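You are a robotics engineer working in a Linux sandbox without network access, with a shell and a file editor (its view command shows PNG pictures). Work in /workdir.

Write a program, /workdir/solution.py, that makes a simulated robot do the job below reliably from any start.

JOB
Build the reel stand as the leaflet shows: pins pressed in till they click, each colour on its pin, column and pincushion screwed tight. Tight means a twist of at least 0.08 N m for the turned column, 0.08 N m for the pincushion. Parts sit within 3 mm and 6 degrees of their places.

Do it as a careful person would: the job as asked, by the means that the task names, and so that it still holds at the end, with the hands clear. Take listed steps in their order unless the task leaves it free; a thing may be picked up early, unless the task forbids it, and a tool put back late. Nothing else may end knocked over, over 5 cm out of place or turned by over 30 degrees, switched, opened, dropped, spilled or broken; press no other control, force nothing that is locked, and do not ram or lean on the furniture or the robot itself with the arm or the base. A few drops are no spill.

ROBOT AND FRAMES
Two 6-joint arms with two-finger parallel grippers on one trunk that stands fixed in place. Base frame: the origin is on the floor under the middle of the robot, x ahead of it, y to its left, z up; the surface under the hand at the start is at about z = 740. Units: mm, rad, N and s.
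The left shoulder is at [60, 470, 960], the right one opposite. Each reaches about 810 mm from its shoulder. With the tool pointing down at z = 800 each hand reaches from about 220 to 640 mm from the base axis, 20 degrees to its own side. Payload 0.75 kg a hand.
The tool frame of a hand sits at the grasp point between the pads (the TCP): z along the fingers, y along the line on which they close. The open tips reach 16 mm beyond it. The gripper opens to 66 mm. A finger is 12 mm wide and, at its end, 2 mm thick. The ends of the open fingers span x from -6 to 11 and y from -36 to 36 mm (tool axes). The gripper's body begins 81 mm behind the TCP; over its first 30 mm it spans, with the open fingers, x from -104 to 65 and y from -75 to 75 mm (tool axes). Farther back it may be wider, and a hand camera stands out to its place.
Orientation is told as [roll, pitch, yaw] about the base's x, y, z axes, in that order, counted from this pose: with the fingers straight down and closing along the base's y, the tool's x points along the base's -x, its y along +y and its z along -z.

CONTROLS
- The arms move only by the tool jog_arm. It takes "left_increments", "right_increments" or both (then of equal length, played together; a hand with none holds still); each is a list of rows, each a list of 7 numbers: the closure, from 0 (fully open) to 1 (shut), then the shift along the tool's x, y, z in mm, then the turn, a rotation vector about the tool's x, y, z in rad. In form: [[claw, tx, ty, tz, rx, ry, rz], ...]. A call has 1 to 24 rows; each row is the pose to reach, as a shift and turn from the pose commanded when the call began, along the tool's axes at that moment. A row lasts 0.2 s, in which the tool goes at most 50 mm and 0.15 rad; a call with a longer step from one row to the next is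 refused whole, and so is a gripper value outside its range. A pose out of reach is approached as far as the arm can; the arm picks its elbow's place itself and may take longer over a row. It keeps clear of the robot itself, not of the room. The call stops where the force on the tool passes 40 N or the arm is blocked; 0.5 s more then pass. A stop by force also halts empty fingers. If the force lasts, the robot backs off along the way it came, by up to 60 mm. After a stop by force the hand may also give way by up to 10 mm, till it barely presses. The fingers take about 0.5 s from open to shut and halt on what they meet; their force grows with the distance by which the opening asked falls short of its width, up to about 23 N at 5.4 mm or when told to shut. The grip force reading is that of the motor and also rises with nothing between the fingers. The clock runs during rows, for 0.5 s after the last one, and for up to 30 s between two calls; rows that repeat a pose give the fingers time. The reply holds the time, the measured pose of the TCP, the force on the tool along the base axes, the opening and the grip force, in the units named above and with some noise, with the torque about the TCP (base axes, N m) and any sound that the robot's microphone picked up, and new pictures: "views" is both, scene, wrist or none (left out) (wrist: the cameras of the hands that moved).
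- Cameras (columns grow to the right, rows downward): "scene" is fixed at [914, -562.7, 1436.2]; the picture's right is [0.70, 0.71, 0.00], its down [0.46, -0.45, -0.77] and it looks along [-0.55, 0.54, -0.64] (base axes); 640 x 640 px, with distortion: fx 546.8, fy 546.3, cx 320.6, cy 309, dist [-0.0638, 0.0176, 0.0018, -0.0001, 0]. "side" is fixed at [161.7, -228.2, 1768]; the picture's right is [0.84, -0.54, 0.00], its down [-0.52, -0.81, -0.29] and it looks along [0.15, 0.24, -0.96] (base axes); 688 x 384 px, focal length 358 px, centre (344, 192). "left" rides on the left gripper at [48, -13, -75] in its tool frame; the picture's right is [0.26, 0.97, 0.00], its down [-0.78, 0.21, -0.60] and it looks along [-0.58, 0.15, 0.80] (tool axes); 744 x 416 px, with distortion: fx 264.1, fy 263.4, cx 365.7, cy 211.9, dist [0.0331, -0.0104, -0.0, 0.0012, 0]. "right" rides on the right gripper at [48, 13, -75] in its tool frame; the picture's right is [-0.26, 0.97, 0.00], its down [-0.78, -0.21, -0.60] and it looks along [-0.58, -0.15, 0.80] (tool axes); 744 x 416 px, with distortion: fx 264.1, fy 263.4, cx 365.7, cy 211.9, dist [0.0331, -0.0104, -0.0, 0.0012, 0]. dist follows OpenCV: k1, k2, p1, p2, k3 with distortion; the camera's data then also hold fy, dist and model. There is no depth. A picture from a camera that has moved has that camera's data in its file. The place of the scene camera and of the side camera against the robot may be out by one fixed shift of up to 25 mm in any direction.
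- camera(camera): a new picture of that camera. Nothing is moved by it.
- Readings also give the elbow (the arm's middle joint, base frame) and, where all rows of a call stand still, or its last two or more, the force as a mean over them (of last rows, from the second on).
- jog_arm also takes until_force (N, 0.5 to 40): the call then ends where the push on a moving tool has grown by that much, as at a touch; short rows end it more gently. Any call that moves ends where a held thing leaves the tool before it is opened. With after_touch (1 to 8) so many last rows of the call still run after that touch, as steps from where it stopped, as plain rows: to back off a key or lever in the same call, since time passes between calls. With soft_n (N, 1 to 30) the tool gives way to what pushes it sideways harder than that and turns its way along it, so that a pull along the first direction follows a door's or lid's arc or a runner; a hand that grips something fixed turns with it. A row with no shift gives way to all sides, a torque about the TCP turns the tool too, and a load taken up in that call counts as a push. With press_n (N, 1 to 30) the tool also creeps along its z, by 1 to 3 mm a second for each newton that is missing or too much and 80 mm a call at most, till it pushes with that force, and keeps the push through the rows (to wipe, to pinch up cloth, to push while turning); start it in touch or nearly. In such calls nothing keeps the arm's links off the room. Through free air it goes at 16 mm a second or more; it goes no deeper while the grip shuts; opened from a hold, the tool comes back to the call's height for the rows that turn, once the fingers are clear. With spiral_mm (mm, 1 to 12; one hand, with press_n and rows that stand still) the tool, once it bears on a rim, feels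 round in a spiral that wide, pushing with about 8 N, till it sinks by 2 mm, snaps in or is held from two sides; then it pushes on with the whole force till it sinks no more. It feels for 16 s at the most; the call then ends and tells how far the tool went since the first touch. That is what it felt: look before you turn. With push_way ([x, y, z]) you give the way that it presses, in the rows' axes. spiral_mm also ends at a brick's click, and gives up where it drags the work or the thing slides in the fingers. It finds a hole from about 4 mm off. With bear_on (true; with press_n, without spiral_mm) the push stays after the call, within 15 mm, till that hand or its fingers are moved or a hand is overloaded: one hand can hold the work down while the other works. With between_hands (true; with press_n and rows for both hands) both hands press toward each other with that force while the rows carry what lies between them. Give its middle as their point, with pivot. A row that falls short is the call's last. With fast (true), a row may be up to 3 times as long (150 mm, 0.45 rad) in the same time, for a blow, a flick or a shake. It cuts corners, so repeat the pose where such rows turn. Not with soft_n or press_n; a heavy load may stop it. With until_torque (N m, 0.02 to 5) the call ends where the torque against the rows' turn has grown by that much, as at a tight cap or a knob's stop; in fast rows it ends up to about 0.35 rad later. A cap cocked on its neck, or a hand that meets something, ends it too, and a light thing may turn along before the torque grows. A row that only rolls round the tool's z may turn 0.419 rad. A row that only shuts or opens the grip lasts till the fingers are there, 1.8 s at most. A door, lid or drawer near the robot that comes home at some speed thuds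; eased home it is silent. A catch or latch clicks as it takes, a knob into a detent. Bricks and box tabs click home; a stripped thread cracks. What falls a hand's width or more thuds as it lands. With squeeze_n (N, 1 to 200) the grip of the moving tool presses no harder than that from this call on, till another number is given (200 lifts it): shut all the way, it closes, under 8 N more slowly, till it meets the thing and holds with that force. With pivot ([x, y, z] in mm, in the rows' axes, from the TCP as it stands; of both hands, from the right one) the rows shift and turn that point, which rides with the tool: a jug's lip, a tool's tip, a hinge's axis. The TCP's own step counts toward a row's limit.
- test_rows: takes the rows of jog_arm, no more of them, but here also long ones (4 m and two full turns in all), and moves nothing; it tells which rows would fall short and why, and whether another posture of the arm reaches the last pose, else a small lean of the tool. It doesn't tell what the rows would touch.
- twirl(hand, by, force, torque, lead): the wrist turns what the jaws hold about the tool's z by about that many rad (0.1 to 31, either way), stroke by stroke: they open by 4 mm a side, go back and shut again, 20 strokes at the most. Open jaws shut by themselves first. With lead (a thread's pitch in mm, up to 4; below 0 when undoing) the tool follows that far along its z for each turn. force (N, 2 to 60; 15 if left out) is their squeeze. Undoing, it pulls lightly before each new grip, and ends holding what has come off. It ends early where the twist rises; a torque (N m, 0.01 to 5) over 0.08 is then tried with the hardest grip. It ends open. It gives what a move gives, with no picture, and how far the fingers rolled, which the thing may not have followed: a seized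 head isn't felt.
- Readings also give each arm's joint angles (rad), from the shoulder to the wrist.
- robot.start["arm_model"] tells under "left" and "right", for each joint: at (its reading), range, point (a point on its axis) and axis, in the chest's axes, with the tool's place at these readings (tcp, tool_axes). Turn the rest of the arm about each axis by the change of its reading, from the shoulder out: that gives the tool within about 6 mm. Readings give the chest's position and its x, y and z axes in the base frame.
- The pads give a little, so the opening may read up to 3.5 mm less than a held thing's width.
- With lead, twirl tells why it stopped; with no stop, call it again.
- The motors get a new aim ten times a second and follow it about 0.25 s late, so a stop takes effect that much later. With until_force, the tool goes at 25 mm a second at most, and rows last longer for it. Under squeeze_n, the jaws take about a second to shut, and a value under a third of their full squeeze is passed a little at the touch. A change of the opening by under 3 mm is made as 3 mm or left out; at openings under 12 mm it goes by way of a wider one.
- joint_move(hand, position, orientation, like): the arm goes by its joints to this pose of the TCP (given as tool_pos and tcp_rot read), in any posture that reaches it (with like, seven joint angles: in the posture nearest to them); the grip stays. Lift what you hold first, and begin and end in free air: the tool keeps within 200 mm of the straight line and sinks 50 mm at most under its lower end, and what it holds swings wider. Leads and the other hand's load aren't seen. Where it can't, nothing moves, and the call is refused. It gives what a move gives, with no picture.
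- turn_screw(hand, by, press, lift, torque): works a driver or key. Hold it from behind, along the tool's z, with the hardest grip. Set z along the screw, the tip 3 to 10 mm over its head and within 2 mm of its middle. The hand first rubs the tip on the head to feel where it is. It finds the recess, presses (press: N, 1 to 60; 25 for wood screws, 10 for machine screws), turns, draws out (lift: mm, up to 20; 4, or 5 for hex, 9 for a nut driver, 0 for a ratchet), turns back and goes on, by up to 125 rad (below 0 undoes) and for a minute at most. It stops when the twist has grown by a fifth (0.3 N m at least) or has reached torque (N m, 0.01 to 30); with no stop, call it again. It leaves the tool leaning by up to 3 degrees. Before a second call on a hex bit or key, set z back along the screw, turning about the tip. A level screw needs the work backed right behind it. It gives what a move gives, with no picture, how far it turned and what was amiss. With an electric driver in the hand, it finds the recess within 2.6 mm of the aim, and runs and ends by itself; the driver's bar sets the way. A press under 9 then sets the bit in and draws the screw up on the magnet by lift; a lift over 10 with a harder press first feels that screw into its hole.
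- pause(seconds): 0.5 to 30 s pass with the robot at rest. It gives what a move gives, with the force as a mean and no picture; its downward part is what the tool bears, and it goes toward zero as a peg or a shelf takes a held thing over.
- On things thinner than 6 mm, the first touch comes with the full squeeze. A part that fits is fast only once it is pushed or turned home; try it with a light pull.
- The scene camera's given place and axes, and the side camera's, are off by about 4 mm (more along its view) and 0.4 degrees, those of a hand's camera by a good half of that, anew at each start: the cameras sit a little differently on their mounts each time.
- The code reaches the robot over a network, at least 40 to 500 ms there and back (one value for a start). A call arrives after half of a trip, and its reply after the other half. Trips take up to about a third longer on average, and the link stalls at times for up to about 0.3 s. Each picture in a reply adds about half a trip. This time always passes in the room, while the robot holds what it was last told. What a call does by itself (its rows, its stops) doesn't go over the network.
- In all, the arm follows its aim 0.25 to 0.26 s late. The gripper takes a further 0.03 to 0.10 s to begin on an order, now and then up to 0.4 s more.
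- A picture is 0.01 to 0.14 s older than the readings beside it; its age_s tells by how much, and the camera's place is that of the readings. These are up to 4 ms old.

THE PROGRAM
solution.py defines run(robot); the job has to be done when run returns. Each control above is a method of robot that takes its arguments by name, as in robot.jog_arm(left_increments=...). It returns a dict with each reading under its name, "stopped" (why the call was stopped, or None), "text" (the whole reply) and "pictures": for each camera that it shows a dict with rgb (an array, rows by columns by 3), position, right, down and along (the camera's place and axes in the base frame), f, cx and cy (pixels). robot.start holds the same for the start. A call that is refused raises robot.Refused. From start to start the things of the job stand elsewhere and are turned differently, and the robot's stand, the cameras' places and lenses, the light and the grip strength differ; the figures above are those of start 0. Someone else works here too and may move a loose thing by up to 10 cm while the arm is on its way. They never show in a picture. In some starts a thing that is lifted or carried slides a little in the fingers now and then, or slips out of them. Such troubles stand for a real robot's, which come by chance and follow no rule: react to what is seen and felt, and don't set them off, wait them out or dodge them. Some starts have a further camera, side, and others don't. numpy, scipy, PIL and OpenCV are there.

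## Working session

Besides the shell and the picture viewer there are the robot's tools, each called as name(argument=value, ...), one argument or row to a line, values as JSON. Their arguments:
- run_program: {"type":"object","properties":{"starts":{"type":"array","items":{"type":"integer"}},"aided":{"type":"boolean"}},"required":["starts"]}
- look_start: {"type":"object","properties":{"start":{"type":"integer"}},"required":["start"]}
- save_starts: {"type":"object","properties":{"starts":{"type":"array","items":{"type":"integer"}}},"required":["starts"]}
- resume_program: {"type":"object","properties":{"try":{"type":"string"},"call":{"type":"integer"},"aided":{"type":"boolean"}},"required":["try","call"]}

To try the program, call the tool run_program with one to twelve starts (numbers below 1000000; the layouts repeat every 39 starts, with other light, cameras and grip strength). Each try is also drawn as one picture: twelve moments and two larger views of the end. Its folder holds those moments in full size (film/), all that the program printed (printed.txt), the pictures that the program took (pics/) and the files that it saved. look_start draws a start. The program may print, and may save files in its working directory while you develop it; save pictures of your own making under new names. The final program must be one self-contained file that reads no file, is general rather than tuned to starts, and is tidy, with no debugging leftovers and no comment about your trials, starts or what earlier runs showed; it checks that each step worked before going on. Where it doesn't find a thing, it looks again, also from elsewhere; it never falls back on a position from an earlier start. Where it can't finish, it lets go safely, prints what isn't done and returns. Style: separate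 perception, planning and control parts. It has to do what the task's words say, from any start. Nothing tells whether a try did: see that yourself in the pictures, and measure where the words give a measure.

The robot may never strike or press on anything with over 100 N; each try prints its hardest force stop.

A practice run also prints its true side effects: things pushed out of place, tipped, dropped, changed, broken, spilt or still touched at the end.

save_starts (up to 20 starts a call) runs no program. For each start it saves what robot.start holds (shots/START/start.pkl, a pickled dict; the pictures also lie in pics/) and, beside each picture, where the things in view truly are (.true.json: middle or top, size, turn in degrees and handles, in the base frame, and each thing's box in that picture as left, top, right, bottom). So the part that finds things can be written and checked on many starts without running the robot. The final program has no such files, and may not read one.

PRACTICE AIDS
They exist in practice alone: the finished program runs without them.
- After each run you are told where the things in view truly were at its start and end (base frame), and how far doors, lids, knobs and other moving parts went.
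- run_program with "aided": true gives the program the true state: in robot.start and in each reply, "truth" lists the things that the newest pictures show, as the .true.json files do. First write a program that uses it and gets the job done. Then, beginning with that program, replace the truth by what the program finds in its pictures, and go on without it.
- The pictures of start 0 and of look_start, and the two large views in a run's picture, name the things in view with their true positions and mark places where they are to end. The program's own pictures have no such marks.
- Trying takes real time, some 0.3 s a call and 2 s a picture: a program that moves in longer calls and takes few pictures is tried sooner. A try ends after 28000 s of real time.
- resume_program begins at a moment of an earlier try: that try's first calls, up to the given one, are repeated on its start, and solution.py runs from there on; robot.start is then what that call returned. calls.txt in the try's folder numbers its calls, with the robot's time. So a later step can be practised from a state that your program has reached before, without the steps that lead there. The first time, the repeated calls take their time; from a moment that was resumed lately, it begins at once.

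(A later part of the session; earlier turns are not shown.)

```bash
cd /workdir && cat src/a_basics.py src/b_models.py
```

```text
"""Builds the reel stand with two arms.

The parts of the program: models (shapes of the parts, the hand and the arm), perception (fits the
models to pictures), planning (grips, routes and paths), control (moves the arms) and the job.

Lengths are in mm. Poses are 4x4 matrices in the board frame: its origin lies on the mat under the
middle of the stand's base, x points away from the robot, y to the robot's left and z up.
"""
import itertools
import re
from collections import Counter, namedtuple
from functools import partial

import cv2
import numpy as np
from numpy.linalg import inv
from scipy.sparse.csgraph import shortest_path
from scipy.spatial import ConvexHull
from scipy.spatial.transform import Rotation

cv2.setNumThreads(1)
UP = np.array([0., 0., 1.])
EYE = np.eye(3)


class Trouble(Exception):
    """A step did not work out."""


def rot(vector):
    return cv2.Rodrigues(np.asarray(vector, float))[0]


def rotvec(R):
    return Rotation.from_matrix(R).as_rotvec()


def norm(v):
    return np.linalg.norm(v, axis=-1)


def unit(v):
    return v / np.maximum(norm(v), 1e-12)[..., None]


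def skew(v):
    return np.cross(EYE, v)


def pose(R=EYE, p=(0, 0, 0)):
    T = np.eye(4)
    T[:3, :3], T[:3, 3] = R, p
    return T


def shift(x=0., y=0., z=0.):
    return pose(p=(x, y, z))


def spin(angle):
    return pose(rot(UP * angle))


def carry(T, points):
    return np.asarray(points, float) @ T[:3, :3].T + T[:3, 3]


def nudge(T, twist):
    """T shifted by twist[:3] and turned about its own origin by twist[3:]."""
    return pose(rot(twist[3:]) @ T[:3, :3], T[:3, 3] + twist[:3])


def twist_between(start, end):
    return np.r_[end[:3, 3] - start[:3, 3], rotvec(end[:3, :3] @ start[:3, :3].T)]


def swing(a, b):
    """The least rotation that takes the unit vector a to b."""
    axis = np.cross(a, b)
    return rot(unit(axis) * np.arctan2(norm(axis), a @ b))


def spread(shifts, turns, axes=EYE, pivot=(0, 0, 0)):
    """Covariance of a twist, from its deviations along and about the axes through a pivot."""
    A = np.block([[axes, skew(np.asarray(pivot, float)) @ axes], [np.zeros((3, 3)), axes]])
    A = A * np.r_[np.broadcast_to(shifts, 3), np.broadcast_to(turns, 3)]
    return A @ A.T


# ======================================================================================= MODELS

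COLOURS = dict(
    mat=(100, 120, 150), table=(139, 121, 101), room=(130, 130, 135), oak=(119, 88, 70),
    walnut=(84, 63, 54), beech=(135, 116, 92), brass=(145, 120, 54), dark=(29, 16, 10),
    velvet=(90, 46, 65), red=(133, 47, 59), yellow=(162, 142, 66), green=(81, 130, 94),
    blue=(72, 110, 184), pink=(172, 95, 135), purple=(110, 85, 160), orange=(156, 99, 61),
    paper=(200, 207, 230), finger=(24, 24, 26), polished=(100, 80, 34),
    shade=(52, 50, 50), mirror=(-1, -1, -1))


class Lathe:
    """A turned solid. The profile lists (radius, height, colour up to the next point)."""

    def __init__(self, profile, at=(0, 0)):
        self.profile = np.array([point[:2] for point in profile], float)
        self.colours = np.array([COLOURS[point[2]] for point in profile[:-1]], float)
        self.at = np.array([*at, 0.])
        middle = (self.profile[:, 1].min() + self.profile[:, 1].max()) / 2
        self.centre = self.at + UP * middle
        self.radius = norm(self.profile - [0, middle]).max()
        self.steps = np.diff(self.profile, axis=0)
        self.normals = unit(self.steps[:, ::-1] * [1, -1])
        soft = ((self.normals[1:] * self.normals[:-1]).sum(1) > .8)[:, None]
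        blend = unit(self.normals[1:] + self.normals[:-1])
        self.shading = np.array([np.vstack([self.normals[0], np.where(soft, blend, self.normals[1:])]),
                                 np.vstack([np.where(soft, blend, self.normals[:-1]), self.normals[-1]])])

    def cast(self, eye, rays):
        """Distance, normal and colour where each ray first meets the solid."""
        eye = eye - self.at
        (r, z), (dr, dz) = self.profile[:-1].T, self.steps.T
        flat = np.abs(dz) < 1e-6
        slope = dr / np.where(flat, 1, dz)
        r_eye, rise = r + slope * (eye[2] - z), rays[:, 2:]
        a = (rays[:, :2] ** 2).sum(1)[:, None] - (slope * rise) ** 2
        b = (rays[:, :2] @ eye[:2])[:, None] - r_eye * slope * rise
        c = eye[:2] @ eye[:2] - r_eye ** 2
        with np.errstate(invalid='ignore', divide='ignore'):
            far = np.where(flat, (z - eye[2]) / rise, (-b - np.sign(dz) * np.sqrt(b * b - a * c)) / a)
            r_hit = np.hypot(eye[0] + far * rays[:, :1], eye[1] + far * rays[:, 1:2])
            share = np.where(flat, (r_hit - r) / dr, (eye[2] + far * rise - z) / dz)
            far = np.where((share >= 0) & (share <= 1) & (far > 0), far, np.inf)
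        first, far = far.argmin(1), far.min(1)
        share = np.clip(np.nan_to_num(share[np.arange(len(far)), first]), 0, 1)[:, None]
        normal = unit((1 - share) * self.shading[0, first] + share * self.shading[1, first])
        outward = unit(eye[:2] + np.minimum(far, 1e6)[:, None] * rays[:, :2])
        return far, np.c_[outward * normal[:, :1], normal[:, 1]], self.colours[first]

    def edges(self, eye, pitch):
        """Points and tangents along the rims and the outline, about pitch radians apart."""
        pitch *= max(norm(eye - self.centre), 40)
        eye = eye - self.at
        points, tangents = [], []
        for r, z in self.profile[self.profile[:, 0] > 0]:
            n = int(np.clip(2 * np.pi * r / pitch, 10, 90))
            a = (np.arange(n) + .5) * 2 * np.pi / n
            points.append(np.c_[r * np.cos(a), r * np.sin(a), np.full(n, z)])
            tangents.append(np.c_[-np.sin(a), np.cos(a), np.zeros(n)])
        for (r, z), (dr, dz), (nr, nz) in zip(self.profile, self.steps, self.normals):
            n = int(np.hypot(dr, dz) / pitch + .5)
            grazing = (r - (eye[2] - z) * nz / max(nr, .1)) / (norm(eye[:2]) + 1e-9)
            if nr > .1 and n and abs(grazing) < 1:
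                share = (np.arange(n) + .5) / n
                for a in np.arctan2(eye[1], eye[0]) + np.arccos(grazing) * np.array([1, -1]):
                    points.append(np.c_[np.outer(r + share * dr, [np.cos(a), np.sin(a)]), z + share * dz])
                    tangents.append(np.tile([dr * np.cos(a), dr * np.sin(a), dz], (n, 1)))
        return np.vstack(points) + self.at, unit(np.vstack(tangents))

    def skin(self):
        """Points all over the surface."""
        rings = []
        for start, step in zip(self.profile, self.steps):
            for r, z in start + np.outer(np.arange(0, 1, 1 / np.ceil(norm(step) / 7)), step):
                a = np.linspace(0, 2 * np.pi, int(r) + 3, endpoint=False)
                rings.append(np.c_[r * np.cos(a), r * np.sin(a), np.full(len(a), z)])
        return np.vstack(rings) + self.at


class Hull:
    """A convex solid, given by its corners. A vague one shows no edges to rely on."""

    def __init__(self, corners, colour='dark', vague=False):
        self.corners, self.colour, self.vague = np.array(corners, float), COLOURS[colour], vague
        hull = ConvexHull(self.corners)
        self.planes = np.unique(hull.equations.round(6), axis=0)
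        self.centre = (self.corners.min(0) + self.corners.max(0)) / 2
        self.radius = norm(self.corners - self.centre).max()
        self.tops = self.corners[hull.simplices[hull.equations[:, 2] > .3]]
        self.lines = [self.corners[np.delete(face, k)] for i, face in enumerate(hull.simplices)
                      for k, j in enumerate(hull.neighbors[i])
                      if j > i and hull.equations[i, :3] @ hull.equations[j, :3] < .999]

    def cast(self, eye, rays):
        rate = rays @ self.planes[:, :3].T
        with np.errstate(invalid='ignore', divide='ignore'):
            crossing = -(self.planes[:, :3] @ eye + self.planes[:, 3]) / rate
        enter, leave = np.where(rate < 0, crossing, -np.inf), np.where(rate >= 0, crossing, np.inf).min(1)
        far = np.where((enter.max(1) > 0) & (enter.max(1) < leave), enter.max(1), np.inf)
        return far, self.planes[enter.argmax(1), :3], np.tile(np.array(self.colour, float), (len(rays), 1))

    def edges(self, eye, pitch):
        points, tangents = [np.zeros((0, 3))], [np.zeros((0, 3))]
        for a, b in [] if self.vague else self.lines:
            way = unit(b - a)
            foot = (eye - a) @ way
            off = max(norm(eye - a - foot * way), 40)
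            first, last = np.arctan(-foot / off), np.arctan((norm(b - a) - foot) / off)
            n = int((last - first) / pitch + .5)
            along = foot + off * np.tan(first + (last - first) * (np.arange(n) + .5) / max(n, 1))
            points.append(a + along[:, None] * way)
            tangents.append(np.tile(way, (n, 1)))
        return np.vstack(points), np.vstack(tangents)

    def skin(self):
        """Points all over the faces that look upward, as far as they stand above the mat."""
        points = [np.zeros((0, 3))]
        for a, b, c in self.tops:
            for p, q in np.linspace((a, b), (c, c), int(max(norm(c - a), norm(c - b)) / 9) + 2):
                points.append(np.linspace(p, q, int(norm(q - p) / 9) + 2))
        points = np.vstack(points)
        return points[points[:, 2] > 1]

    def distance(self, points):
        """No more than each point's distance from the solid; below zero inside."""
        return (points @ self.planes[:, :3].T + self.planes[:, 3]).max(-1)


def box(xs, ys, zs, colour='dark', vague=False):
    return Hull(list(itertools.product(xs, ys, zs)), colour, vague)


class Body:
    """A rigid thing: its solids, its pose T (None while not known) and that pose's covariance."""

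    def __init__(self, name, solids, T=None):
        self.name, self.solids, self.T, self.cov = name, solids, T, None
        self.skin = np.vstack([solid.skin() for solid in solids])


class Part(Body):
    """A round part. Its origin is the middle of its underside and z is its axis.

    The pads take it at grip_height, where it is grip_width across. A two-way part may go either
    end up; a keyed one has to end at one turn about its axis. While it is missing, hint is the pose
    at which it was last seen or suspected.
    """

    def __init__(self, name, solids, grip_height, grip_width, two_way=False, keyed=False):
        super().__init__(name, solids)
        self.radius, self.height = solids[0].profile.max(0)
        self.grip_height, self.grip_width, self.two_way, self.keyed = grip_height, grip_width, two_way, keyed
        self.slim, self.can_lie = self.radius < 5, self.height > 2 * self.radius
        self.shiny, self.hint = (solids[0].colours < 0).any(), None
        radii, heights = (solids[0].profile[:-1] + solids[0].steps / 2).T
        self.bulk = UP * np.average(heights, weights=radii ** 2 * solids[0].steps[:, 1])

    @property
    def middle(self):
        return carry(self.T, self.bulk if self.can_lie else UP * self.height / 2)

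    def flipped(self, T):
        return T @ pose(np.diag([-1., 1., -1.]), UP * self.height)


TABLE_TOP = 740.                        # in the robot's base frame
MAT_X, MAT_Y, MAT_THICKNESS = (-204.5, 114.7), (-379.8, 379.8), 6.
BASE_TOP, BOSS_TOP, STUD_TOP, HOLDER_TOP = 15., 24.7, 27.8, 12.
SHOULDER_OF_COLUMN, TIER_TOP, PEG_CIRCLE, HUB_TOP = 76.1, 4.7, 36.8, 37.6
BRASS_PEG_TOP, WOODEN_PEG_TOP = 25.3, 17.1
PIN_SEAT, COLUMN_SEAT, TIER_SEAT = 16.1, 16.2, 92.3      # heights of their undersides once they are home
THREAD_PITCH, THREAD_LENGTH = 1., 4.
HOLDERS = [(50, 150 + 55 * k) for k in range(4)]
EASEL_HALF_WIDTH = 212

# The leaflet's plan, as signs of x and y from the middle of the stand.
LARGE_REELS = dict(red=(-1, 1), yellow=(-1, -1), green=(1, 1), blue=(1, -1))
SMALL_REELS = dict(pink=(-1, 1), purple=(-1, -1), orange=(1, -1))
THIMBLE_CORNER = (1, 1)


def socket_at(corner):
    return np.array(corner) * 45.


def peg_at(corner):
    return np.array(corner) * PEG_CIRCLE / np.sqrt(2)


def floor_at(points, border=0.):
    """Height of the stand's base, the mat or the table under the points."""
    x, y = points[..., 0], points[..., 1]
    on_mat = (x > MAT_X[0] - border) & (x < MAT_X[1] + border) & (np.abs(y) < MAT_Y[1] + border)
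    on_base = np.maximum(np.abs(x), np.abs(y)) < 70 + border
    return np.where(on_base, BASE_TOP, np.where(on_mat, 0., -MAT_THICKNESS))


def make_board():
    solids = [box(MAT_X, MAT_Y, (-MAT_THICKNESS, 0), 'mat'),
              box((-250, 520), (-900, 900), (-40, -MAT_THICKNESS), 'table', vague=True)]
    for a, b in LARGE_REELS.values():
        solids += [box((a * 71.1, a * 77.7), (b * 56.8, b * 77.7), (0, 5.8), 'beech'),
                   box((a * 56.8, a * 71.1), (b * 71.1, b * 77.7), (0, 5.8), 'beech')]
    holder = [(9.9, 0, 'beech'), (9.9, HOLDER_TOP, 'beech'), (3.4, HOLDER_TOP, 'dark'), (3.4, .1, 'dark'), (0, .1)]
    return Body('board', solids + [Lathe(holder, at) for at in HOLDERS], pose())


def make_base():
    slab = [(a * r, b * r, z) for a, b in LARGE_REELS.values()
            for r, z in ((69.9, 0), (69.9, BASE_TOP - 1), (69.1, BASE_TOP))]
    stud = [(2.7, BASE_TOP, 'brass'), (2.7, STUD_TOP - .8, 'brass'), (1.9, STUD_TOP, 'brass'), (0, STUD_TOP)]
    boss = [(12.4, BASE_TOP, 'walnut'), (12.4, BOSS_TOP - .4, 'walnut'), (12, BOSS_TOP, 'walnut'),
            (3.33, BOSS_TOP, 'dark'), (3.33, 16, 'dark'), (0, 16)]
    plate = box((-64, -52), (-22.3, 22.3), (BASE_TOP - 1, BASE_TOP + .05), 'brass')
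    bosses = [Lathe(boss, socket_at(corner)) for corner in LARGE_REELS.values()]
    return Body('base', [Hull(slab, 'oak'), plate, Lathe(stud)] + bosses, pose())


def make_easel():
    section = (0, -MAT_THICKNESS), (152, 258), (190, -MAT_THICKNESS)
    corners = [(x, y, z) for y in (-EASEL_HALF_WIDTH, EASEL_HALF_WIDTH) for x, z in section]
    return Body('easel', [Hull(corners, 'paper', vague=True)])


def make_pin(name):
    profile = [(0, 0), (2.3, 0), (3, .7), (3, 53.9), (1.5, 57), (0, 57)]
    return Part(name, [Lathe([(*point, 'polished') for point in profile])], 25, 6)


def make_reel(colour):
    r, h, thread, label_out, label_in, bore, grip = ((16.8, 41.9, 15.7, 14.9, 4.9, 3.4, 31) if colour in LARGE_REELS
                                                     else (11.3, 27.9, 10.2, 9.5, 4.4, 3, 19))
    profile = [(bore, 0, 'beech'), (label_in, 0, colour), (label_out, 0, 'beech'), (r, 0, 'beech'),
               (r, 3.3, 'beech'), (thread, 3.3, colour), (thread, h - 3.3, 'beech'), (r, h - 3.3, 'beech'),
               (r, h, 'beech'), (label_out, h, colour), (label_in, h, 'beech'), (bore, h, 'dark'), (bore, 0)]
    return Part(colour + ' reel', [Lathe(profile)], grip, 2 * r, two_way=True)


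def make_column():
    wood = [(0, 0), (13.9, 0), (13.9, 3), (10.8, 9.5), (10.7, 14.4), (8.5, 19.7), (12.25, 30.2), (12.25, 58), (8.9, 66),
            (12.8, 71.2), (12.8, SHOULDER_OF_COLUMN)]
    rod = [(2.85, SHOULDER_OF_COLUMN, 'brass'), (2.85, 122, 'brass'), (1.85, 123, 'brass'), (0, 123)]
    return Part('column', [Lathe([(*point, 'walnut') for point in wood] + rod)], 52, 24.5)


def make_tier():
    disc = [(0, 0, 'oak'), (51.9, 0, 'oak'), (51.9, TIER_TOP, 'oak'), (10.9, TIER_TOP, 'oak'),
            (10.9, HUB_TOP, 'oak'), (3.45, HUB_TOP, 'dark'), (3.45, 1, 'dark'), (0, 1)]
    brass = [(2.3, TIER_TOP, 'brass'), (2.3, BRASS_PEG_TOP - 1, 'brass'), (1.3, BRASS_PEG_TOP, 'brass'),
             (0, BRASS_PEG_TOP)]
    wooden = [(5.8, TIER_TOP, 'beech'), (5.8, WOODEN_PEG_TOP - .7, 'beech'), (5.1, WOODEN_PEG_TOP, 'beech'),
              (0, WOODEN_PEG_TOP)]
    pegs = [Lathe(brass, peg_at(corner)) for corner in SMALL_REELS.values()] + [Lathe(wooden, peg_at(THIMBLE_CORNER))]
    return Part('upper tier', [Lathe(disc)] + pegs, 26, 22.2, keyed=True)


def make_thimble():
    profile = [(0, 3, 'shade'), (7.3, 3, 'shade'), (7.3, 0, 'mirror'), (9, 0, 'mirror'), (9, 2.1, 'mirror'),
               (8.2, 2.4, 'mirror'), (6.4, 20.2, 'mirror'), (3.6, 21.5, 'mirror'), (0, 22)]
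    return Part('thimble', [Lathe(profile)], 14, 15)


def make_cushion():
    profile = [(0, 0, 'walnut'), (10.5, 0, 'walnut'), (10.5, 12, 'walnut'), (23.7, 12, 'walnut'),
               (23.7, 22.4, 'walnut'), (20.9, 22.4, 'velvet'), (22.1, 27, 'velvet'), (20.3, 30.9, 'velvet'),
               (18, 34.9, 'velvet'), (12.5, 37.4, 'velvet'), (0, 40)]
    return Part('pincushion', [Lathe(profile)], 19.5, 47.4)


# The hand, in the tool frame. A finger's y counts from half the opening.
FULL_OPENING = 66.
PAD = np.array([4., 0., 10.])
DOWN = np.diag([-1., 1., -1.])
FINGER_TIP = [(-1.3, 0, 15.8), (10.5, 0, 16.2), (-1.3, 2.3, 15.5), (8.7, 2.4, 15.5),
              (-24.3, 6.4, -48.4), (-24.3, 27, -46), (21, 27, -46), (22, 6.4, -48)]
FINGER_KNUCKLE = [(16.3 + 11 * np.cos(a), y, -49.5 + 11 * np.sin(a))
                  for a in np.arange(12) * np.pi / 6 for y in (7, 27)]
FINGER_ROOT = list(itertools.product((-26, 18.3), (7, 28), (-81, -47.5)))
FINGER_LINES = np.array([[(9.48, 4.22, 11.29), (15.26, 16.59, -17.33)],
                         [(-2.66, .37, 11.95), (-23.19, 6.04, -45.2)],
                         [(7.33, .1, 16.22), (.95, -.04, 15.95)]])
FINGER = Hull(FINGER_TIP), Hull(FINGER_ROOT + list(itertools.product((28,), (7, 28), (-58, -40))))
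PALM = (box((-104, 65), (-75, 75), (-111, -81)), box((30, 65), (-35, 35), (-81, -68)),
        Hull(list(itertools.product((-110, 70), (-75, 75), (-111,))) +
             list(itertools.product((-40, 40), (-45, 45), (-235,)))))
PALM_OUTLINE = np.vstack([np.linspace(*line, 4) for hull in PALM for line in hull.lines])
OPEN_HAND = np.vstack([PALM_OUTLINE] + [(np.linspace(*line, 8) + (0, FULL_OPENING / 2, 0)) * (1, side, 1)
                                        for hull in FINGER for line in hull.lines for side in (1, -1)])


def make_fingers(opening, tool):
    return Body('fingers', [Hull(np.add(corners, (0, opening / 2, 0)) * (1, side, 1), 'finger', vague=True)
                            for corners in (FINGER_TIP, FINGER_KNUCKLE, FINGER_ROOT) for side in (1, -1)], tool)


def camera_mount(side):
    """The hand camera's nominal pose in the tool frame; side is 1 on the right and -1 on the left."""
    axes = [[-.2561 * side, -.7758, -.5767], [.9667, -.2055 * side, -.1528 * side], [0, -.5966, .8026]]
    return pose(Rotation.from_matrix(axes).as_matrix(), (47.72, 12.63 * side, -75.15))


# The arm, from its shoulder: waist, shoulder, elbow, forearm roll, wrist pitch and wrist roll.
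UPPER_ARM, FOREARM, HAND_LENGTH = np.array([59.55, 0, 300]), 300., 199.7
ELBOW_STRAIGHT = np.arctan2(UPPER_ARM[0], UPPER_ARM[2])
FLANGE_TO_TOOL = np.array([[0, 0, 1.], [0, 1, 0], [-1, 0, 0]])
PLATFORM_EDGE = (127., -127.)           # x and z of the front edge of what the arms stand on


def forward(q):
    """The tool's pose from the shoulder, and the joints' axes and points on them."""
    waist = rot((0, 0, q[0]))
    elbow = waist @ rot((0, q[1], 0)) @ UPPER_ARM
    forearm = waist @ rot((0, q[1] + q[2] - np.pi / 2, 0))
    wrist = elbow + FOREARM * forearm[:, 0]
    hand = forearm @ rot((q[3], 0, 0)) @ rot((0, q[4], 0))
    axes = np.array([UP, waist[:, 1], waist[:, 1], forearm[:, 0], hand[:, 1], hand[:, 0]])
    points = np.array([np.zeros(3), np.zeros(3), elbow, wrist, wrist, wrist])
    return pose(hand @ rot((q[5], 0, 0)) @ FLANGE_TO_TOOL, wrist + HAND_LENGTH * hand[:, 0]), axes, points


def inverse(T):
    """The joints that put the tool at T (one pose or a stack); not numbers where it is out of reach."""
    wrist = T[..., :3, 3] - HAND_LENGTH * T[..., :3, 2]
    upper = norm(UPPER_ARM)
    with np.errstate(invalid='ignore'):
        bend = np.arccos((norm(wrist) ** 2 - upper ** 2 - FOREARM ** 2) / (2 * upper * FOREARM))
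    waist = np.arctan2(wrist[..., 1], wrist[..., 0])
    lean = (np.arctan2(norm(wrist[..., :2]), wrist[..., 2]) -
            np.arctan2(FOREARM * np.sin(bend), upper + FOREARM * np.cos(bend)))
    c, s, cw, sw = np.sin(lean + bend), -np.cos(lean + bend), np.cos(waist), np.sin(waist)
    forearm = np.stack([np.stack([cw * c, sw * c, -s], -1), np.stack([-sw, cw, 0 * cw], -1),
                        np.stack([cw * s, sw * s, c], -1)], -2)
    M = forearm @ T[..., :3, :3] @ FLANGE_TO_TOOL.T
    return np.stack([waist, lean - ELBOW_STRAIGHT, bend + ELBOW_STRAIGHT, np.arctan2(M[..., 1, 0], -M[..., 2, 0]),
                     np.arccos(np.clip(M[..., 0, 0], -1, 1)), np.arctan2(M[..., 0, 1], M[..., 0, 2])], -1)
```

```bash
cd /workdir && sed -n 1,420p src/c_perception.py
```

```text
# =================================================================================== PERCEPTION

OPPONENTS = np.array([[.25, .35, .2], [1., -1., 0], [.5, .5, -1.]], np.float32).T
PROFILE_STEP, PROFILE_HALF = .5, 10     # profiles across an edge: pixels a sample, samples a side
COLOUR_CAP = .33                        # colours farther apart than this are simply different


def hue(rgb):
    """Colour features that change little with the light."""
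    logs = np.log(np.maximum(rgb, 0) + 10)
    return np.stack([logs[..., 0] - logs[..., 1], logs[..., 2] - logs[..., 1], .22 * logs[..., 1]], -1)


def tones(rgb):
    return rgb @ OPPONENTS


def colour_gap(a, b):
    return np.minimum(norm(a - b), COLOUR_CAP)


def mirrored(rays, normals, place):
    """The colours of dull steel at this place: it shows the ceiling or the ground, and is tinted by the ground."""
    level = floor_at(place)
    ground = np.array(COLOURS['oak' if level > 0 else 'table' if level < 0 else 'mat'])
    skyward = .5 + .5 * np.tanh(2.5 * (rays[:, 2:] - 2 * (rays * normals).sum(1)[:, None] * normals[:, 2:]) + .2)
    return skyward * (105 + .5 * ground) + (1 - skyward) * (18 + .62 * ground)


class Picture:
    """An undistorted picture with its camera's pose T; blind marks pixels that show nothing of use."""

    def __init__(self, shot):
        self.f, self.centre = shot['f'], np.array([shot['cx'], shot['cy']])
        self.size = np.array(shot['rgb'].shape[1::-1])
        ideal = np.array([[self.f, 0, shot['cx']], [0, self.f, shot['cy']], [0, 0, 1]])
        lens = ideal.copy()
        lens[1, 1] = shot.get('fy', self.f)
        u, v = cv2.initUndistortRectifyMap(lens, np.array(shot.get('dist', np.zeros(5)), float), None, ideal,
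                                           tuple(self.size), cv2.CV_32FC1)
        self.rgb = cv2.remap(shot['rgb'].astype(np.float32), u, v, cv2.INTER_CUBIC, borderMode=cv2.BORDER_REPLICATE)
        self.blind = (u < 2) | (v < 2) | (u > self.size[0] - 3) | (v > self.size[1] - 3)
        axes = Rotation.from_matrix(np.c_[shot['right'], shot['down'], shot['along']]).as_matrix()
        self.T, self.smooth = pose(axes, shot['position']), self.blurred(.7)

    @property
    def eye(self):
        return self.T[:3, 3]

    def pixels(self, local):
        return local[..., :2] / np.maximum(local[..., 2:], 2) * self.f + self.centre

    def project(self, points):
        return self.pixels(carry(inv(self.T), points))

    def rays(self, uv):
        return unit(np.concatenate([(uv - self.centre) / self.f, np.ones(uv.shape[:-1] + (1,))], -1)) @ self.T[:3, :3].T

    def shows(self, uv, border=3):
        inside = ((uv > border) & (uv < self.size - 1 - border)).all(-1)
        at = np.where(inside[..., None], uv, 0).round().astype(int)
        return inside & ~self.blind[at[..., 1], at[..., 0]]

    def sample(self, uv, image=None):
        uv = uv.astype(np.float32)
        return cv2.remap(self.rgb if image is None else image, uv[..., 0], uv[..., 1], cv2.INTER_LINEAR,
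                         borderMode=cv2.BORDER_REPLICATE)

    def grid(self, step, low=(0, 0), high=None):
        high = self.size if high is None else high
        return np.dstack(np.meshgrid(np.arange(low[0], high[0], step), np.arange(low[1], high[1], step)))

    def render(self, bodies, uv):
        """Depth, index of the body and colour that the models give at these pixels."""
        shape, rays = uv.shape[:-1], self.rays(uv.reshape(-1, 2))
        depth, who = np.full(len(rays), np.inf), np.full(len(rays), -1)
        colour = np.tile(np.array(COLOURS['room'], float), (len(rays), 1))
        for i, body in enumerate(bodies):
            R = body.T[:3, :3]
            eye = (self.eye - body.T[:3, 3]) @ R
            for solid in body.solids:
                to_centre = R @ (solid.centre - eye)
                beyond = to_centre @ to_centre - solid.radius ** 2
                k = np.flatnonzero(rays @ to_centre > (np.sqrt(beyond) if beyond > 0 else -np.inf))
                if len(k):
                    far, normal, paint = solid.cast(eye, rays[k] @ R)
                    nearer = far < depth[k]
                    k, normal, paint = k[nearer], normal[nearer] @ R.T, paint[nearer]
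                    colour[k] = paint * (.62 + .38 * np.maximum(normal[:, 2:], -.3))
                    if (paint < 0).any():
                        colour[k] = np.where(paint < 0, mirrored(rays[k], normal, body.T[:3, 3]), colour[k])
                    depth[k], who[k] = far[nearer], i
        return depth.reshape(shape), who.reshape(shape), colour.reshape(shape + (3,))

    def open_to(self, points, bodies):
        """Which of the points the picture shows with none of the bodies well in front of them."""
        uv = self.project(points)
        return self.shows(uv) & (self.render(bodies, uv)[0] > norm(points - self.eye) - 25)

    def balance(self, bodies):
        """Scales the colours so that the mat and the table come out as in the models."""
        uv = self.grid(9)
        depth, who, colour = self.render(bodies, uv)
        place = self.eye + self.rays(uv) * np.minimum(depth, 1e4)[..., None]
        floor = (who == 0) & self.shows(uv) & (place[..., 0] < 140) & (np.abs(place[..., 1]) < 440)
        mat = floor & (place[..., 2] > -1)
        use = mat if mat.sum() > 60 else floor
        if use.sum() > 20:
            self.rgb *= np.median(colour[use] / np.maximum(self.sample(uv)[use], 1), axis=0).astype(np.float32)
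            self.smooth = self.blurred(.7)

    def outline(self, points, margin):
        """The pixels within margin of the points' convex outline."""
        mask = np.zeros(self.blind.shape, np.uint8)
        cv2.fillConvexPoly(mask, cv2.convexHull(self.project(points).round().astype(np.int32)), 1)
        return cv2.dilate(mask, cv2.getStructuringElement(cv2.MORPH_ELLIPSE, (2 * margin + 1,) * 2)) > 0

    def hide(self, fingers):
        for hull in fingers.solids:
            self.blind |= self.outline(carry(fingers.T, hull.corners), 4)

    def blurred(self, sigma):
        return tones(cv2.GaussianBlur(self.rgb, (0, 0), sigma))


class Edges:
    """Points on the edges that the wanted bodies should show, each with the colour profile across it."""

    def __init__(self, picture, bodies, wanted=None, pitch=5):
        found = [(np.zeros((0, 3)), np.zeros((0, 3)), np.zeros(0, int))]
        for i, body in enumerate(bodies):
            local = inv(picture.T) @ body.T
            for solid in body.solids if wanted is None or body in wanted else []:
                centre = carry(local, solid.centre)
                if (np.abs(centre[:2]) - 1.8 * solid.radius < .55 * centre[2] * picture.size / picture.f).all():
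                    points, tangents = solid.edges(inv(local)[:3, 3], pitch / picture.f)
                    found.append((carry(local, points), tangents @ local[:3, :3].T, np.full(len(points), i)))
        points, tangents, who = (np.concatenate(column) for column in zip(*found))
        uv = picture.pixels(points)
        across = unit(tangents[:, :2] * points[:, 2:] - points[:, :2] * tangents[:, 2:])[:, ::-1] * [1, -1]
        k = np.flatnonzero((points[:, 2] > 15) & picture.shows(uv, 6))
        depth, _, colour = picture.render(bodies, uv[k, None] + across[k, None] * np.array([[-.2], [.2]]))
        far = norm(points[k])
        k = k[(np.abs(depth.min(1) - far) < .012 * far + 1) & (norm(tones(colour[:, 0] - colour[:, 1])) > 10)]
        self.points, self.who, self.uv, self.across = points[k], who[k], uv[k], across[k]
        at = (np.arange(2 * PROFILE_HALF) - PROFILE_HALF + .5) * PROFILE_STEP
        between = (at[1:] + at[:-1]) / 2
        blur = np.exp(-.5 * ((between[:, None] - between) / 1.3) ** 2) * PROFILE_STEP / (1.3 * np.sqrt(2 * np.pi))
        colour = picture.render(bodies, self.uv[:, None] + self.across[:, None] * at[:, None])[2]
        self.profile = blur @ np.diff(tones(colour), axis=1)
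        self.window = np.exp(-.5 * (between / 2.2) ** 2)

    def search(self, picture, reach):
        """Finds the places across each edge, within reach pixels, that look like its profile."""
        n = int(reach / PROFILE_STEP)
        at = (np.arange(2 * (PROFILE_HALF + n)) - PROFILE_HALF - n + .5) * PROFILE_STEP
        line, along = self.uv[:, None] + self.across[:, None] * at[:, None], self.across[:, None, ::-1] * [-1, 1]
        seen = np.diff(sum(picture.sample(line + k * along, picture.smooth) for k in (-1.3, 0, 1.3)) / 3, axis=1)
        slide = np.lib.stride_tricks.sliding_window_view
        weighted = (self.profile * self.window[:, None]).astype(np.float32)
        cross = np.einsum('ndci,nic->nd', slide(seen, len(self.window), axis=1), weighted)
        expected = (weighted * self.profile).sum((1, 2))[:, None]
        present = slide((seen ** 2).sum(2), len(self.window), axis=1) @ self.window
        score = cross / np.sqrt(expected * (present + .02 * expected + 3) + 1e-9)
        score *= np.minimum(1, (6 * expected / np.maximum(present, 1e-6)) ** .25)
        a, b, c = score[:, :-2], score[:, 1:-1], score[:, 2:]
        peak = (b > a) & (b >= c) & (b > .45)
        fine = np.where(peak, .5 * (a - c) / np.minimum(a - 2 * b + c, -1e-6), 0)
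        self.peak_at, self.peak = (np.arange(1 - n, n) + fine) * PROFILE_STEP, np.where(peak, (b - .45) / .55, 0)
        self.trust = np.clip(np.sqrt(expected[:, 0]) / 7, .15, 1)

    def match(self, offsets, width):
        """For each edge the best place near its offset, and how good it is."""
        merit = self.peak * np.exp(-.5 * ((self.peak_at - offsets[:, None]) / width) ** 2)
        return self.peak_at[np.arange(len(merit)), merit.argmax(1)], merit.max(1)

    def jacobian(self, picture, origin):
        """How far each edge moves across itself for a twist about origin."""
        depth = self.points[:, 2:]
        rate = np.c_[self.across, -(self.across * self.points[:, :2]).sum(1) / depth[:, 0]] * picture.f / depth
        rate = rate @ picture.T[:3, :3].T
        return np.c_[rate, np.cross(carry(picture.T, self.points) - origin, rate)]


Fit = namedtuple('Fit', 'quality camera_cov covs counts qualities')


def fit(picture, bodies, camera_cov=None, free=None, riders=(), wanted=None, reaches=(8, 4, 2.5), holders=None):
    """Moves the camera and the free bodies (a dict of covariances) till the models' edges lie on the
    picture's. The riders move with the camera, and the bodies in the dict holders with their holders."""
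    free, holders = free or {}, holders or {}
    covs = [np.eye(6) * 1e-12 if camera_cov is None else camera_cov] + list(free.values())
    blocks = [slice(6 * i, 6 * i + 6) for i in range(len(covs))]
    prior, moved = np.zeros((6 * len(covs),) * 2), np.zeros(6 * len(covs))
    for block, cov in zip(blocks, covs):
        prior[block, block] = inv(cov)
    groups = [[leader] + [body for body in bodies if leader in (holders.get(body), holders.get(holders.get(body)))]
              for leader in free]
    for reach in reaches:
        edges = Edges(picture, bodies, wanted)
        if not len(edges.uv):
            return Fit(0., covs[0], free, dict.fromkeys(bodies, 0), dict.fromkeys(bodies, 0.))
        edges.search(picture, reach)
        of = {body: edges.who == i for i, body in enumerate(bodies)}
        standing = ~np.isin(edges.who, [bodies.index(body) for body in riders])
        J = np.hstack([-edges.jacobian(picture, picture.eye) * standing[:, None]] +
                      [edges.jacobian(picture, group[0].T[:3, 3]) * sum(of[body] for body in group)[:, None]
                       for group in groups])
        step = np.zeros(len(moved))
        for width in np.geomspace(reach, max(.9, reach / 5), 8):
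            offsets, merit = edges.match(J @ step, width)
            weight = merit * edges.trust / max(1, width / 1.5) ** 2
            information = J.T @ (J * weight[:, None]) + prior
            step = np.linalg.solve(information, J.T @ (weight * offsets) - prior @ moved)
        moved += step
        for block, group in zip(blocks[1:], groups):
            motion = nudge(group[0].T, step[block]) @ inv(group[0].T)
            for body in group:
                body.T = motion @ body.T
        before, picture.T = picture.T, nudge(picture.T, step[:6])
        for body in riders:
            body.T = picture.T @ inv(before) @ body.T
    good = np.clip((edges.match(J @ step, 1.2)[1] - .1) / .4, 0, 1) * edges.trust
    cov, counts = inv(information), {body: edges.trust[k].sum() for body, k in of.items()}
    return Fit(good.sum() / edges.trust.sum(), cov[:6, :6], {body: cov[b, b] for b, body in zip(blocks[1:], free)},
               counts, {body: good[k].sum() / max(counts[body], 1e-9) for body, k in of.items()})


def likely_camera_poses(picture, bodies, span, count=3):
    """Turns the camera about itself by up to span radians; gives the poses where the edges agree best."""
    edges = Edges(picture, bodies, pitch=9)
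    jump = edges.profile.sum(1)
    k = norm(jump) > 15
    if k.sum() < 10:
        return [picture.T]
    points, across, jump, image = edges.points[k], edges.across[k], unit(jump[k]), picture.blurred(2.8)
    angles, turns, scores = np.arange(-span, span + 1e-6, 4 / picture.f), [], []
    for roll in np.linspace(-.6 * span, .6 * span, 9):
        R = Rotation.from_rotvec([(a, b, roll) for a in angles for b in angles]).as_matrix()
        uv = picture.pixels(points @ R.transpose(0, 2, 1))
        seen = picture.sample(uv + 3 * across, image) - picture.sample(uv - 3 * across, image)
        agree = np.maximum((seen * jump).sum(2), 0) ** 2 / ((seen ** 2).sum(2) + 60)
        scores.append((agree * picture.shows(uv)).mean(1))
        turns.append(R)
    turns, scores, poses = np.concatenate(turns), np.concatenate(scores), []
    for _ in range(count):
        best = turns[scores.argmax()]
        poses.append(picture.T @ pose(best.T))
        scores[norm(turns[:, 2] - best[2]) < 12 / picture.f] = 0
    return poses


def orient(picture, bodies, camera_cov, span):
    """Finds a roughly known camera's pose from the bodies in its picture."""
    results = []
    for T in likely_camera_poses(picture, bodies, span):
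        picture.T = T
        results.append((fit(picture, bodies, camera_cov, reaches=(14, 8, 4)).quality, picture.T))
    quality, picture.T = max(results, key=lambda result: result[0])
    return quality


def blueness(picture, points):
    """How blue the picture is at these points, and where it is bright enough to tell."""
    uv = picture.project(points)
    rgb = picture.sample(uv, cv2.GaussianBlur(picture.rgb, (0, 0), 1))
    usable = picture.shows(uv) & (rgb.max(-1) > .45 * np.percentile(picture.rgb.max(2), 80))
    return np.log((rgb[..., 2] + 10) / (rgb[..., 0] + 10)), usable


def plane(xs, ys, z):
    return np.stack(np.broadcast_arrays(xs[:, None], ys, z), -1).astype(float)


def best_placing(votes, points, pattern, size):
    """The pose on the plane of points at which pattern(x, y) agrees best with the votes."""
    cell, results = points[1, 0, 0] - points[0, 0, 0], []
    window = plane(*(np.arange(-(half // cell), half // cell + 1) * cell for half in size), 0)
    for yaw in np.arange(-.26, .261, .02):
        x, y, _ = np.moveaxis(carry(spin(-yaw), window), -1, 0)
        score = cv2.filter2D(np.float32(votes), -1, pattern(x, y), borderType=cv2.BORDER_CONSTANT)
        results.append((score.max(), shift(*points.reshape(-1, 3)[score.argmax()]) @ spin(yaw)))
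    return max(results, key=lambda result: result[0])[1]


def find_mat(picture):
    """The board frame in the robot's base frame, roughly, from the outline of the blue mat."""
    def mat(x, y):
        outside = np.maximum(np.maximum(MAT_X[0] - x, x - MAT_X[1]), np.abs(y) - MAT_Y[1])
        return np.where((outside < 0) & (np.maximum(np.abs(x), np.abs(y)) > 70), 1., -1. * (outside < 35))

    points = plane(np.arange(0, 1000, 5), np.arange(-900, 900, 5), TABLE_TOP + MAT_THICKNESS)
    blue, usable = blueness(picture, points)
    votes = np.clip((blue - np.percentile(blue[usable], (10, 95)).mean()) / .15, -1, 1) * usable
    return best_placing(votes, points, mat, (280, 460))


def find_easel(pictures):
    """The easel's pose, from where the leaflet's white margin meets the table."""
    def foot(x, y):
        return np.sign(x) * (np.abs(x) < 14) * np.where(np.abs(y) < EASEL_HALF_WIDTH, 1., -1. * (x > 0))

    points, votes = plane(np.arange(MAT_X[1] + 6, 400, 3), np.arange(-500, 500, 3), -MAT_THICKNESS), 0
    for picture in pictures:
        blue, usable = blueness(picture, points)
        votes = votes + np.clip((blue + .1) / .12, -1, 1) * usable
    return shift(z=MAT_THICKNESS) @ best_placing(votes, points, foot, (75, EASEL_HALF_WIDTH + 30))


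def find_board(picture, bodies):
    """The board frame in the robot's base frame and how well the bodies fit. Puts the fixed camera's
    picture into the board frame."""
    given = picture.T
    picture.T = inv(find_mat(picture)) @ given
    orient(picture, bodies, spread(15, .02), .03)
    picture.balance(bodies)
    quality = fit(picture, bodies, spread(5, .01)).quality
    T = given @ inv(picture.T)
    return shift(*T[:2, 3], TABLE_TOP + MAT_THICKNESS) @ spin(np.arctan2(T[1, 0], T[0, 0])), quality


def measure_mount(picture, mount, opening):
    """The hand camera's pose in the frame of the fingers, from the fingers' outlines."""
    grey, share = cv2.GaussianBlur(picture.rgb.mean(2), (0, 0), .7), np.linspace(0, 1, 16)[:, None]
    lines = np.array([(a + share * (b - a) + (0, opening / 2, 0)) * (1, side, 1)
                      for side in (1, -1) for a, b in FINGER_LINES])
    cores = np.repeat([(4, side * (opening / 2 + 2), -10) for side in (1, -1)], 3, axis=0)
    prior, twist = inv(spread(2.2, .002)), np.zeros(6)

    def project(twist, points):
        return picture.pixels(carry(inv(nudge(mount, twist)), points))

    for reach in (22, 14, 8, 5, 3, 2, 2):
        uv = project(twist, lines)
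        outward = unit(uv[:, -1] - uv[:, 0])[:, ::-1] * [1, -1]
        outward *= np.sign(((uv.mean(1) - project(twist, cores)) * outward).sum(1))[:, None]
        outward, uv, at = np.repeat(outward, len(share), 0), uv.reshape(-1, 2), np.arange(-reach - 2, reach + 2.1, .5)
        seen = picture.sample(uv[:, None] + outward[:, None] * at[:, None], grey)
        rise = seen[:, 4:-2] - seen[:, 2:-4]
        score = rise * (seen[:, :-6] < .55 * seen[:, 6:]) * (seen[:, :-6] < .45 * np.percentile(grey, 85))
        i, j = np.arange(len(uv)), np.clip(score.argmax(1), 1, rise.shape[1] - 2)
        a, b, c = rise[i, j - 1], rise[i, j], rise[i, j + 1]
        offset = at[3:-3][j] + .5 * np.clip(.5 * (a - c) / np.minimum(a - 2 * b + c, -1e-6), -1, 1)
        weight = (score[i, j] > 4) * picture.shows(uv, 5) / (1 + (3 * offset / reach) ** 2) ** 2
        weight *= np.repeat([1, 1, .3] * 2, len(share))
        J = np.array([((project(twist + 1e-4 * e, lines).reshape(-1, 2) - uv) * outward).sum(1) * 1e4
                      for e in np.eye(6)]).T
        twist = twist + np.linalg.solve(J.T @ (J * weight[:, None]) + prior, J.T @ (weight * offset) - prior @ twist)
    return nudge(mount, twist), weight.sum() / (4.6 * len(share))


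class Calibration:
    """Where an arm's fingers truly are for its joint readings, learnt from its camera's pictures.

    A Kalman filter holds the joints' offsets (6), the shoulder's shift (3), a lasting twist of the
    tool (6) and a twist that holds only near the latest posture (6).
    """
    LASTING = np.r_[[.02] * 3, [.06] * 3, 15, 15, 3, [1] * 3, [.002] * 3]
    LOCAL = np.r_[[.7] * 3, [.004] * 3]

    def __init__(self, shoulder, side):
        self.nominal_shoulder, self.mount, self.last = shoulder, camera_mount(side), None
        self.x, self.cov = np.zeros(21), np.diag(np.r_[self.LASTING, self.LOCAL] ** 2)

    @property
    def offsets(self):
        return self.x[:6]

    @property
    def shoulder(self):
        return shift(*self.x[6:9]) @ self.nominal_shoulder

    @property
    def tool_twist(self):
        return nudge(pose(), self.x[9:15] + self.x[15:])

    def tool(self, q):
        return self.shoulder @ forward(q + self.offsets)[0] @ self.tool_twist

    def joints(self, T):
        return inverse(inv(self.shoulder) @ T @ inv(self.tool_twist)) - self.offsets

    def jacobian(self, q, point):
        """The twist about point for each joint's turn."""
        _, axes, points = forward(q + self.offsets)
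        axes = axes @ self.shoulder[:3, :3].T
        return np.c_[np.cross(axes, point - carry(self.shoulder, points)), axes].T

    def _camera(self, q):
        tool = self.tool(q)
        camera, R = tool @ self.mount, tool[:3, :3]
        by_tool = np.block([[R, skew(tool[:3, 3] - camera[:3, 3]) @ R], [np.zeros((3, 3)), R]])
        return camera, np.hstack([self.jacobian(q, camera[:3, 3]), np.eye(6, 3), by_tool, by_tool])

    def predict(self, q):
        """The camera's pose and its covariance."""
        kept = np.ones(21)
        kept[15:] = 0 if self.last is None else .9 * np.exp(-norm(q - self.last) / .6)
        self.x, self.last = self.x * kept, q
        self.cov = self.cov * np.outer(kept, kept) + np.diag(np.r_[self.LASTING ** 2 * 1e-5,
                                                                   self.LOCAL ** 2 * (1 - kept[15:] ** 2)])
        camera, H = self._camera(q)
        return camera, H @ self.cov @ H.T

    def correct(self, q, camera, camera_cov):
        """Takes in the camera's pose as fitted under the predicted covariance."""
        start = self.x
        for _ in range(3):
            expected, H = self._camera(q)
            S = H @ self.cov @ H.T
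            gain = np.linalg.solve(S, H @ self.cov).T
            self.x = start + gain @ (twist_between(expected, camera) + H @ (self.x - start))
        self.cov = self.cov - .95 * gain @ (S - camera_cov) @ gain.T


def likeness(picture, others, part, slack=0.):
    """How much better the picture is explained with the part than without: in pixels, and as a share
    of the most that could be expected. The part may first slide by up to slack mm to where that is
    most. None where it is mostly out of sight."""
    uv, scale = picture.project(carry(part.T, part.skin)), norm(part.middle - picture.eye) / picture.f
```

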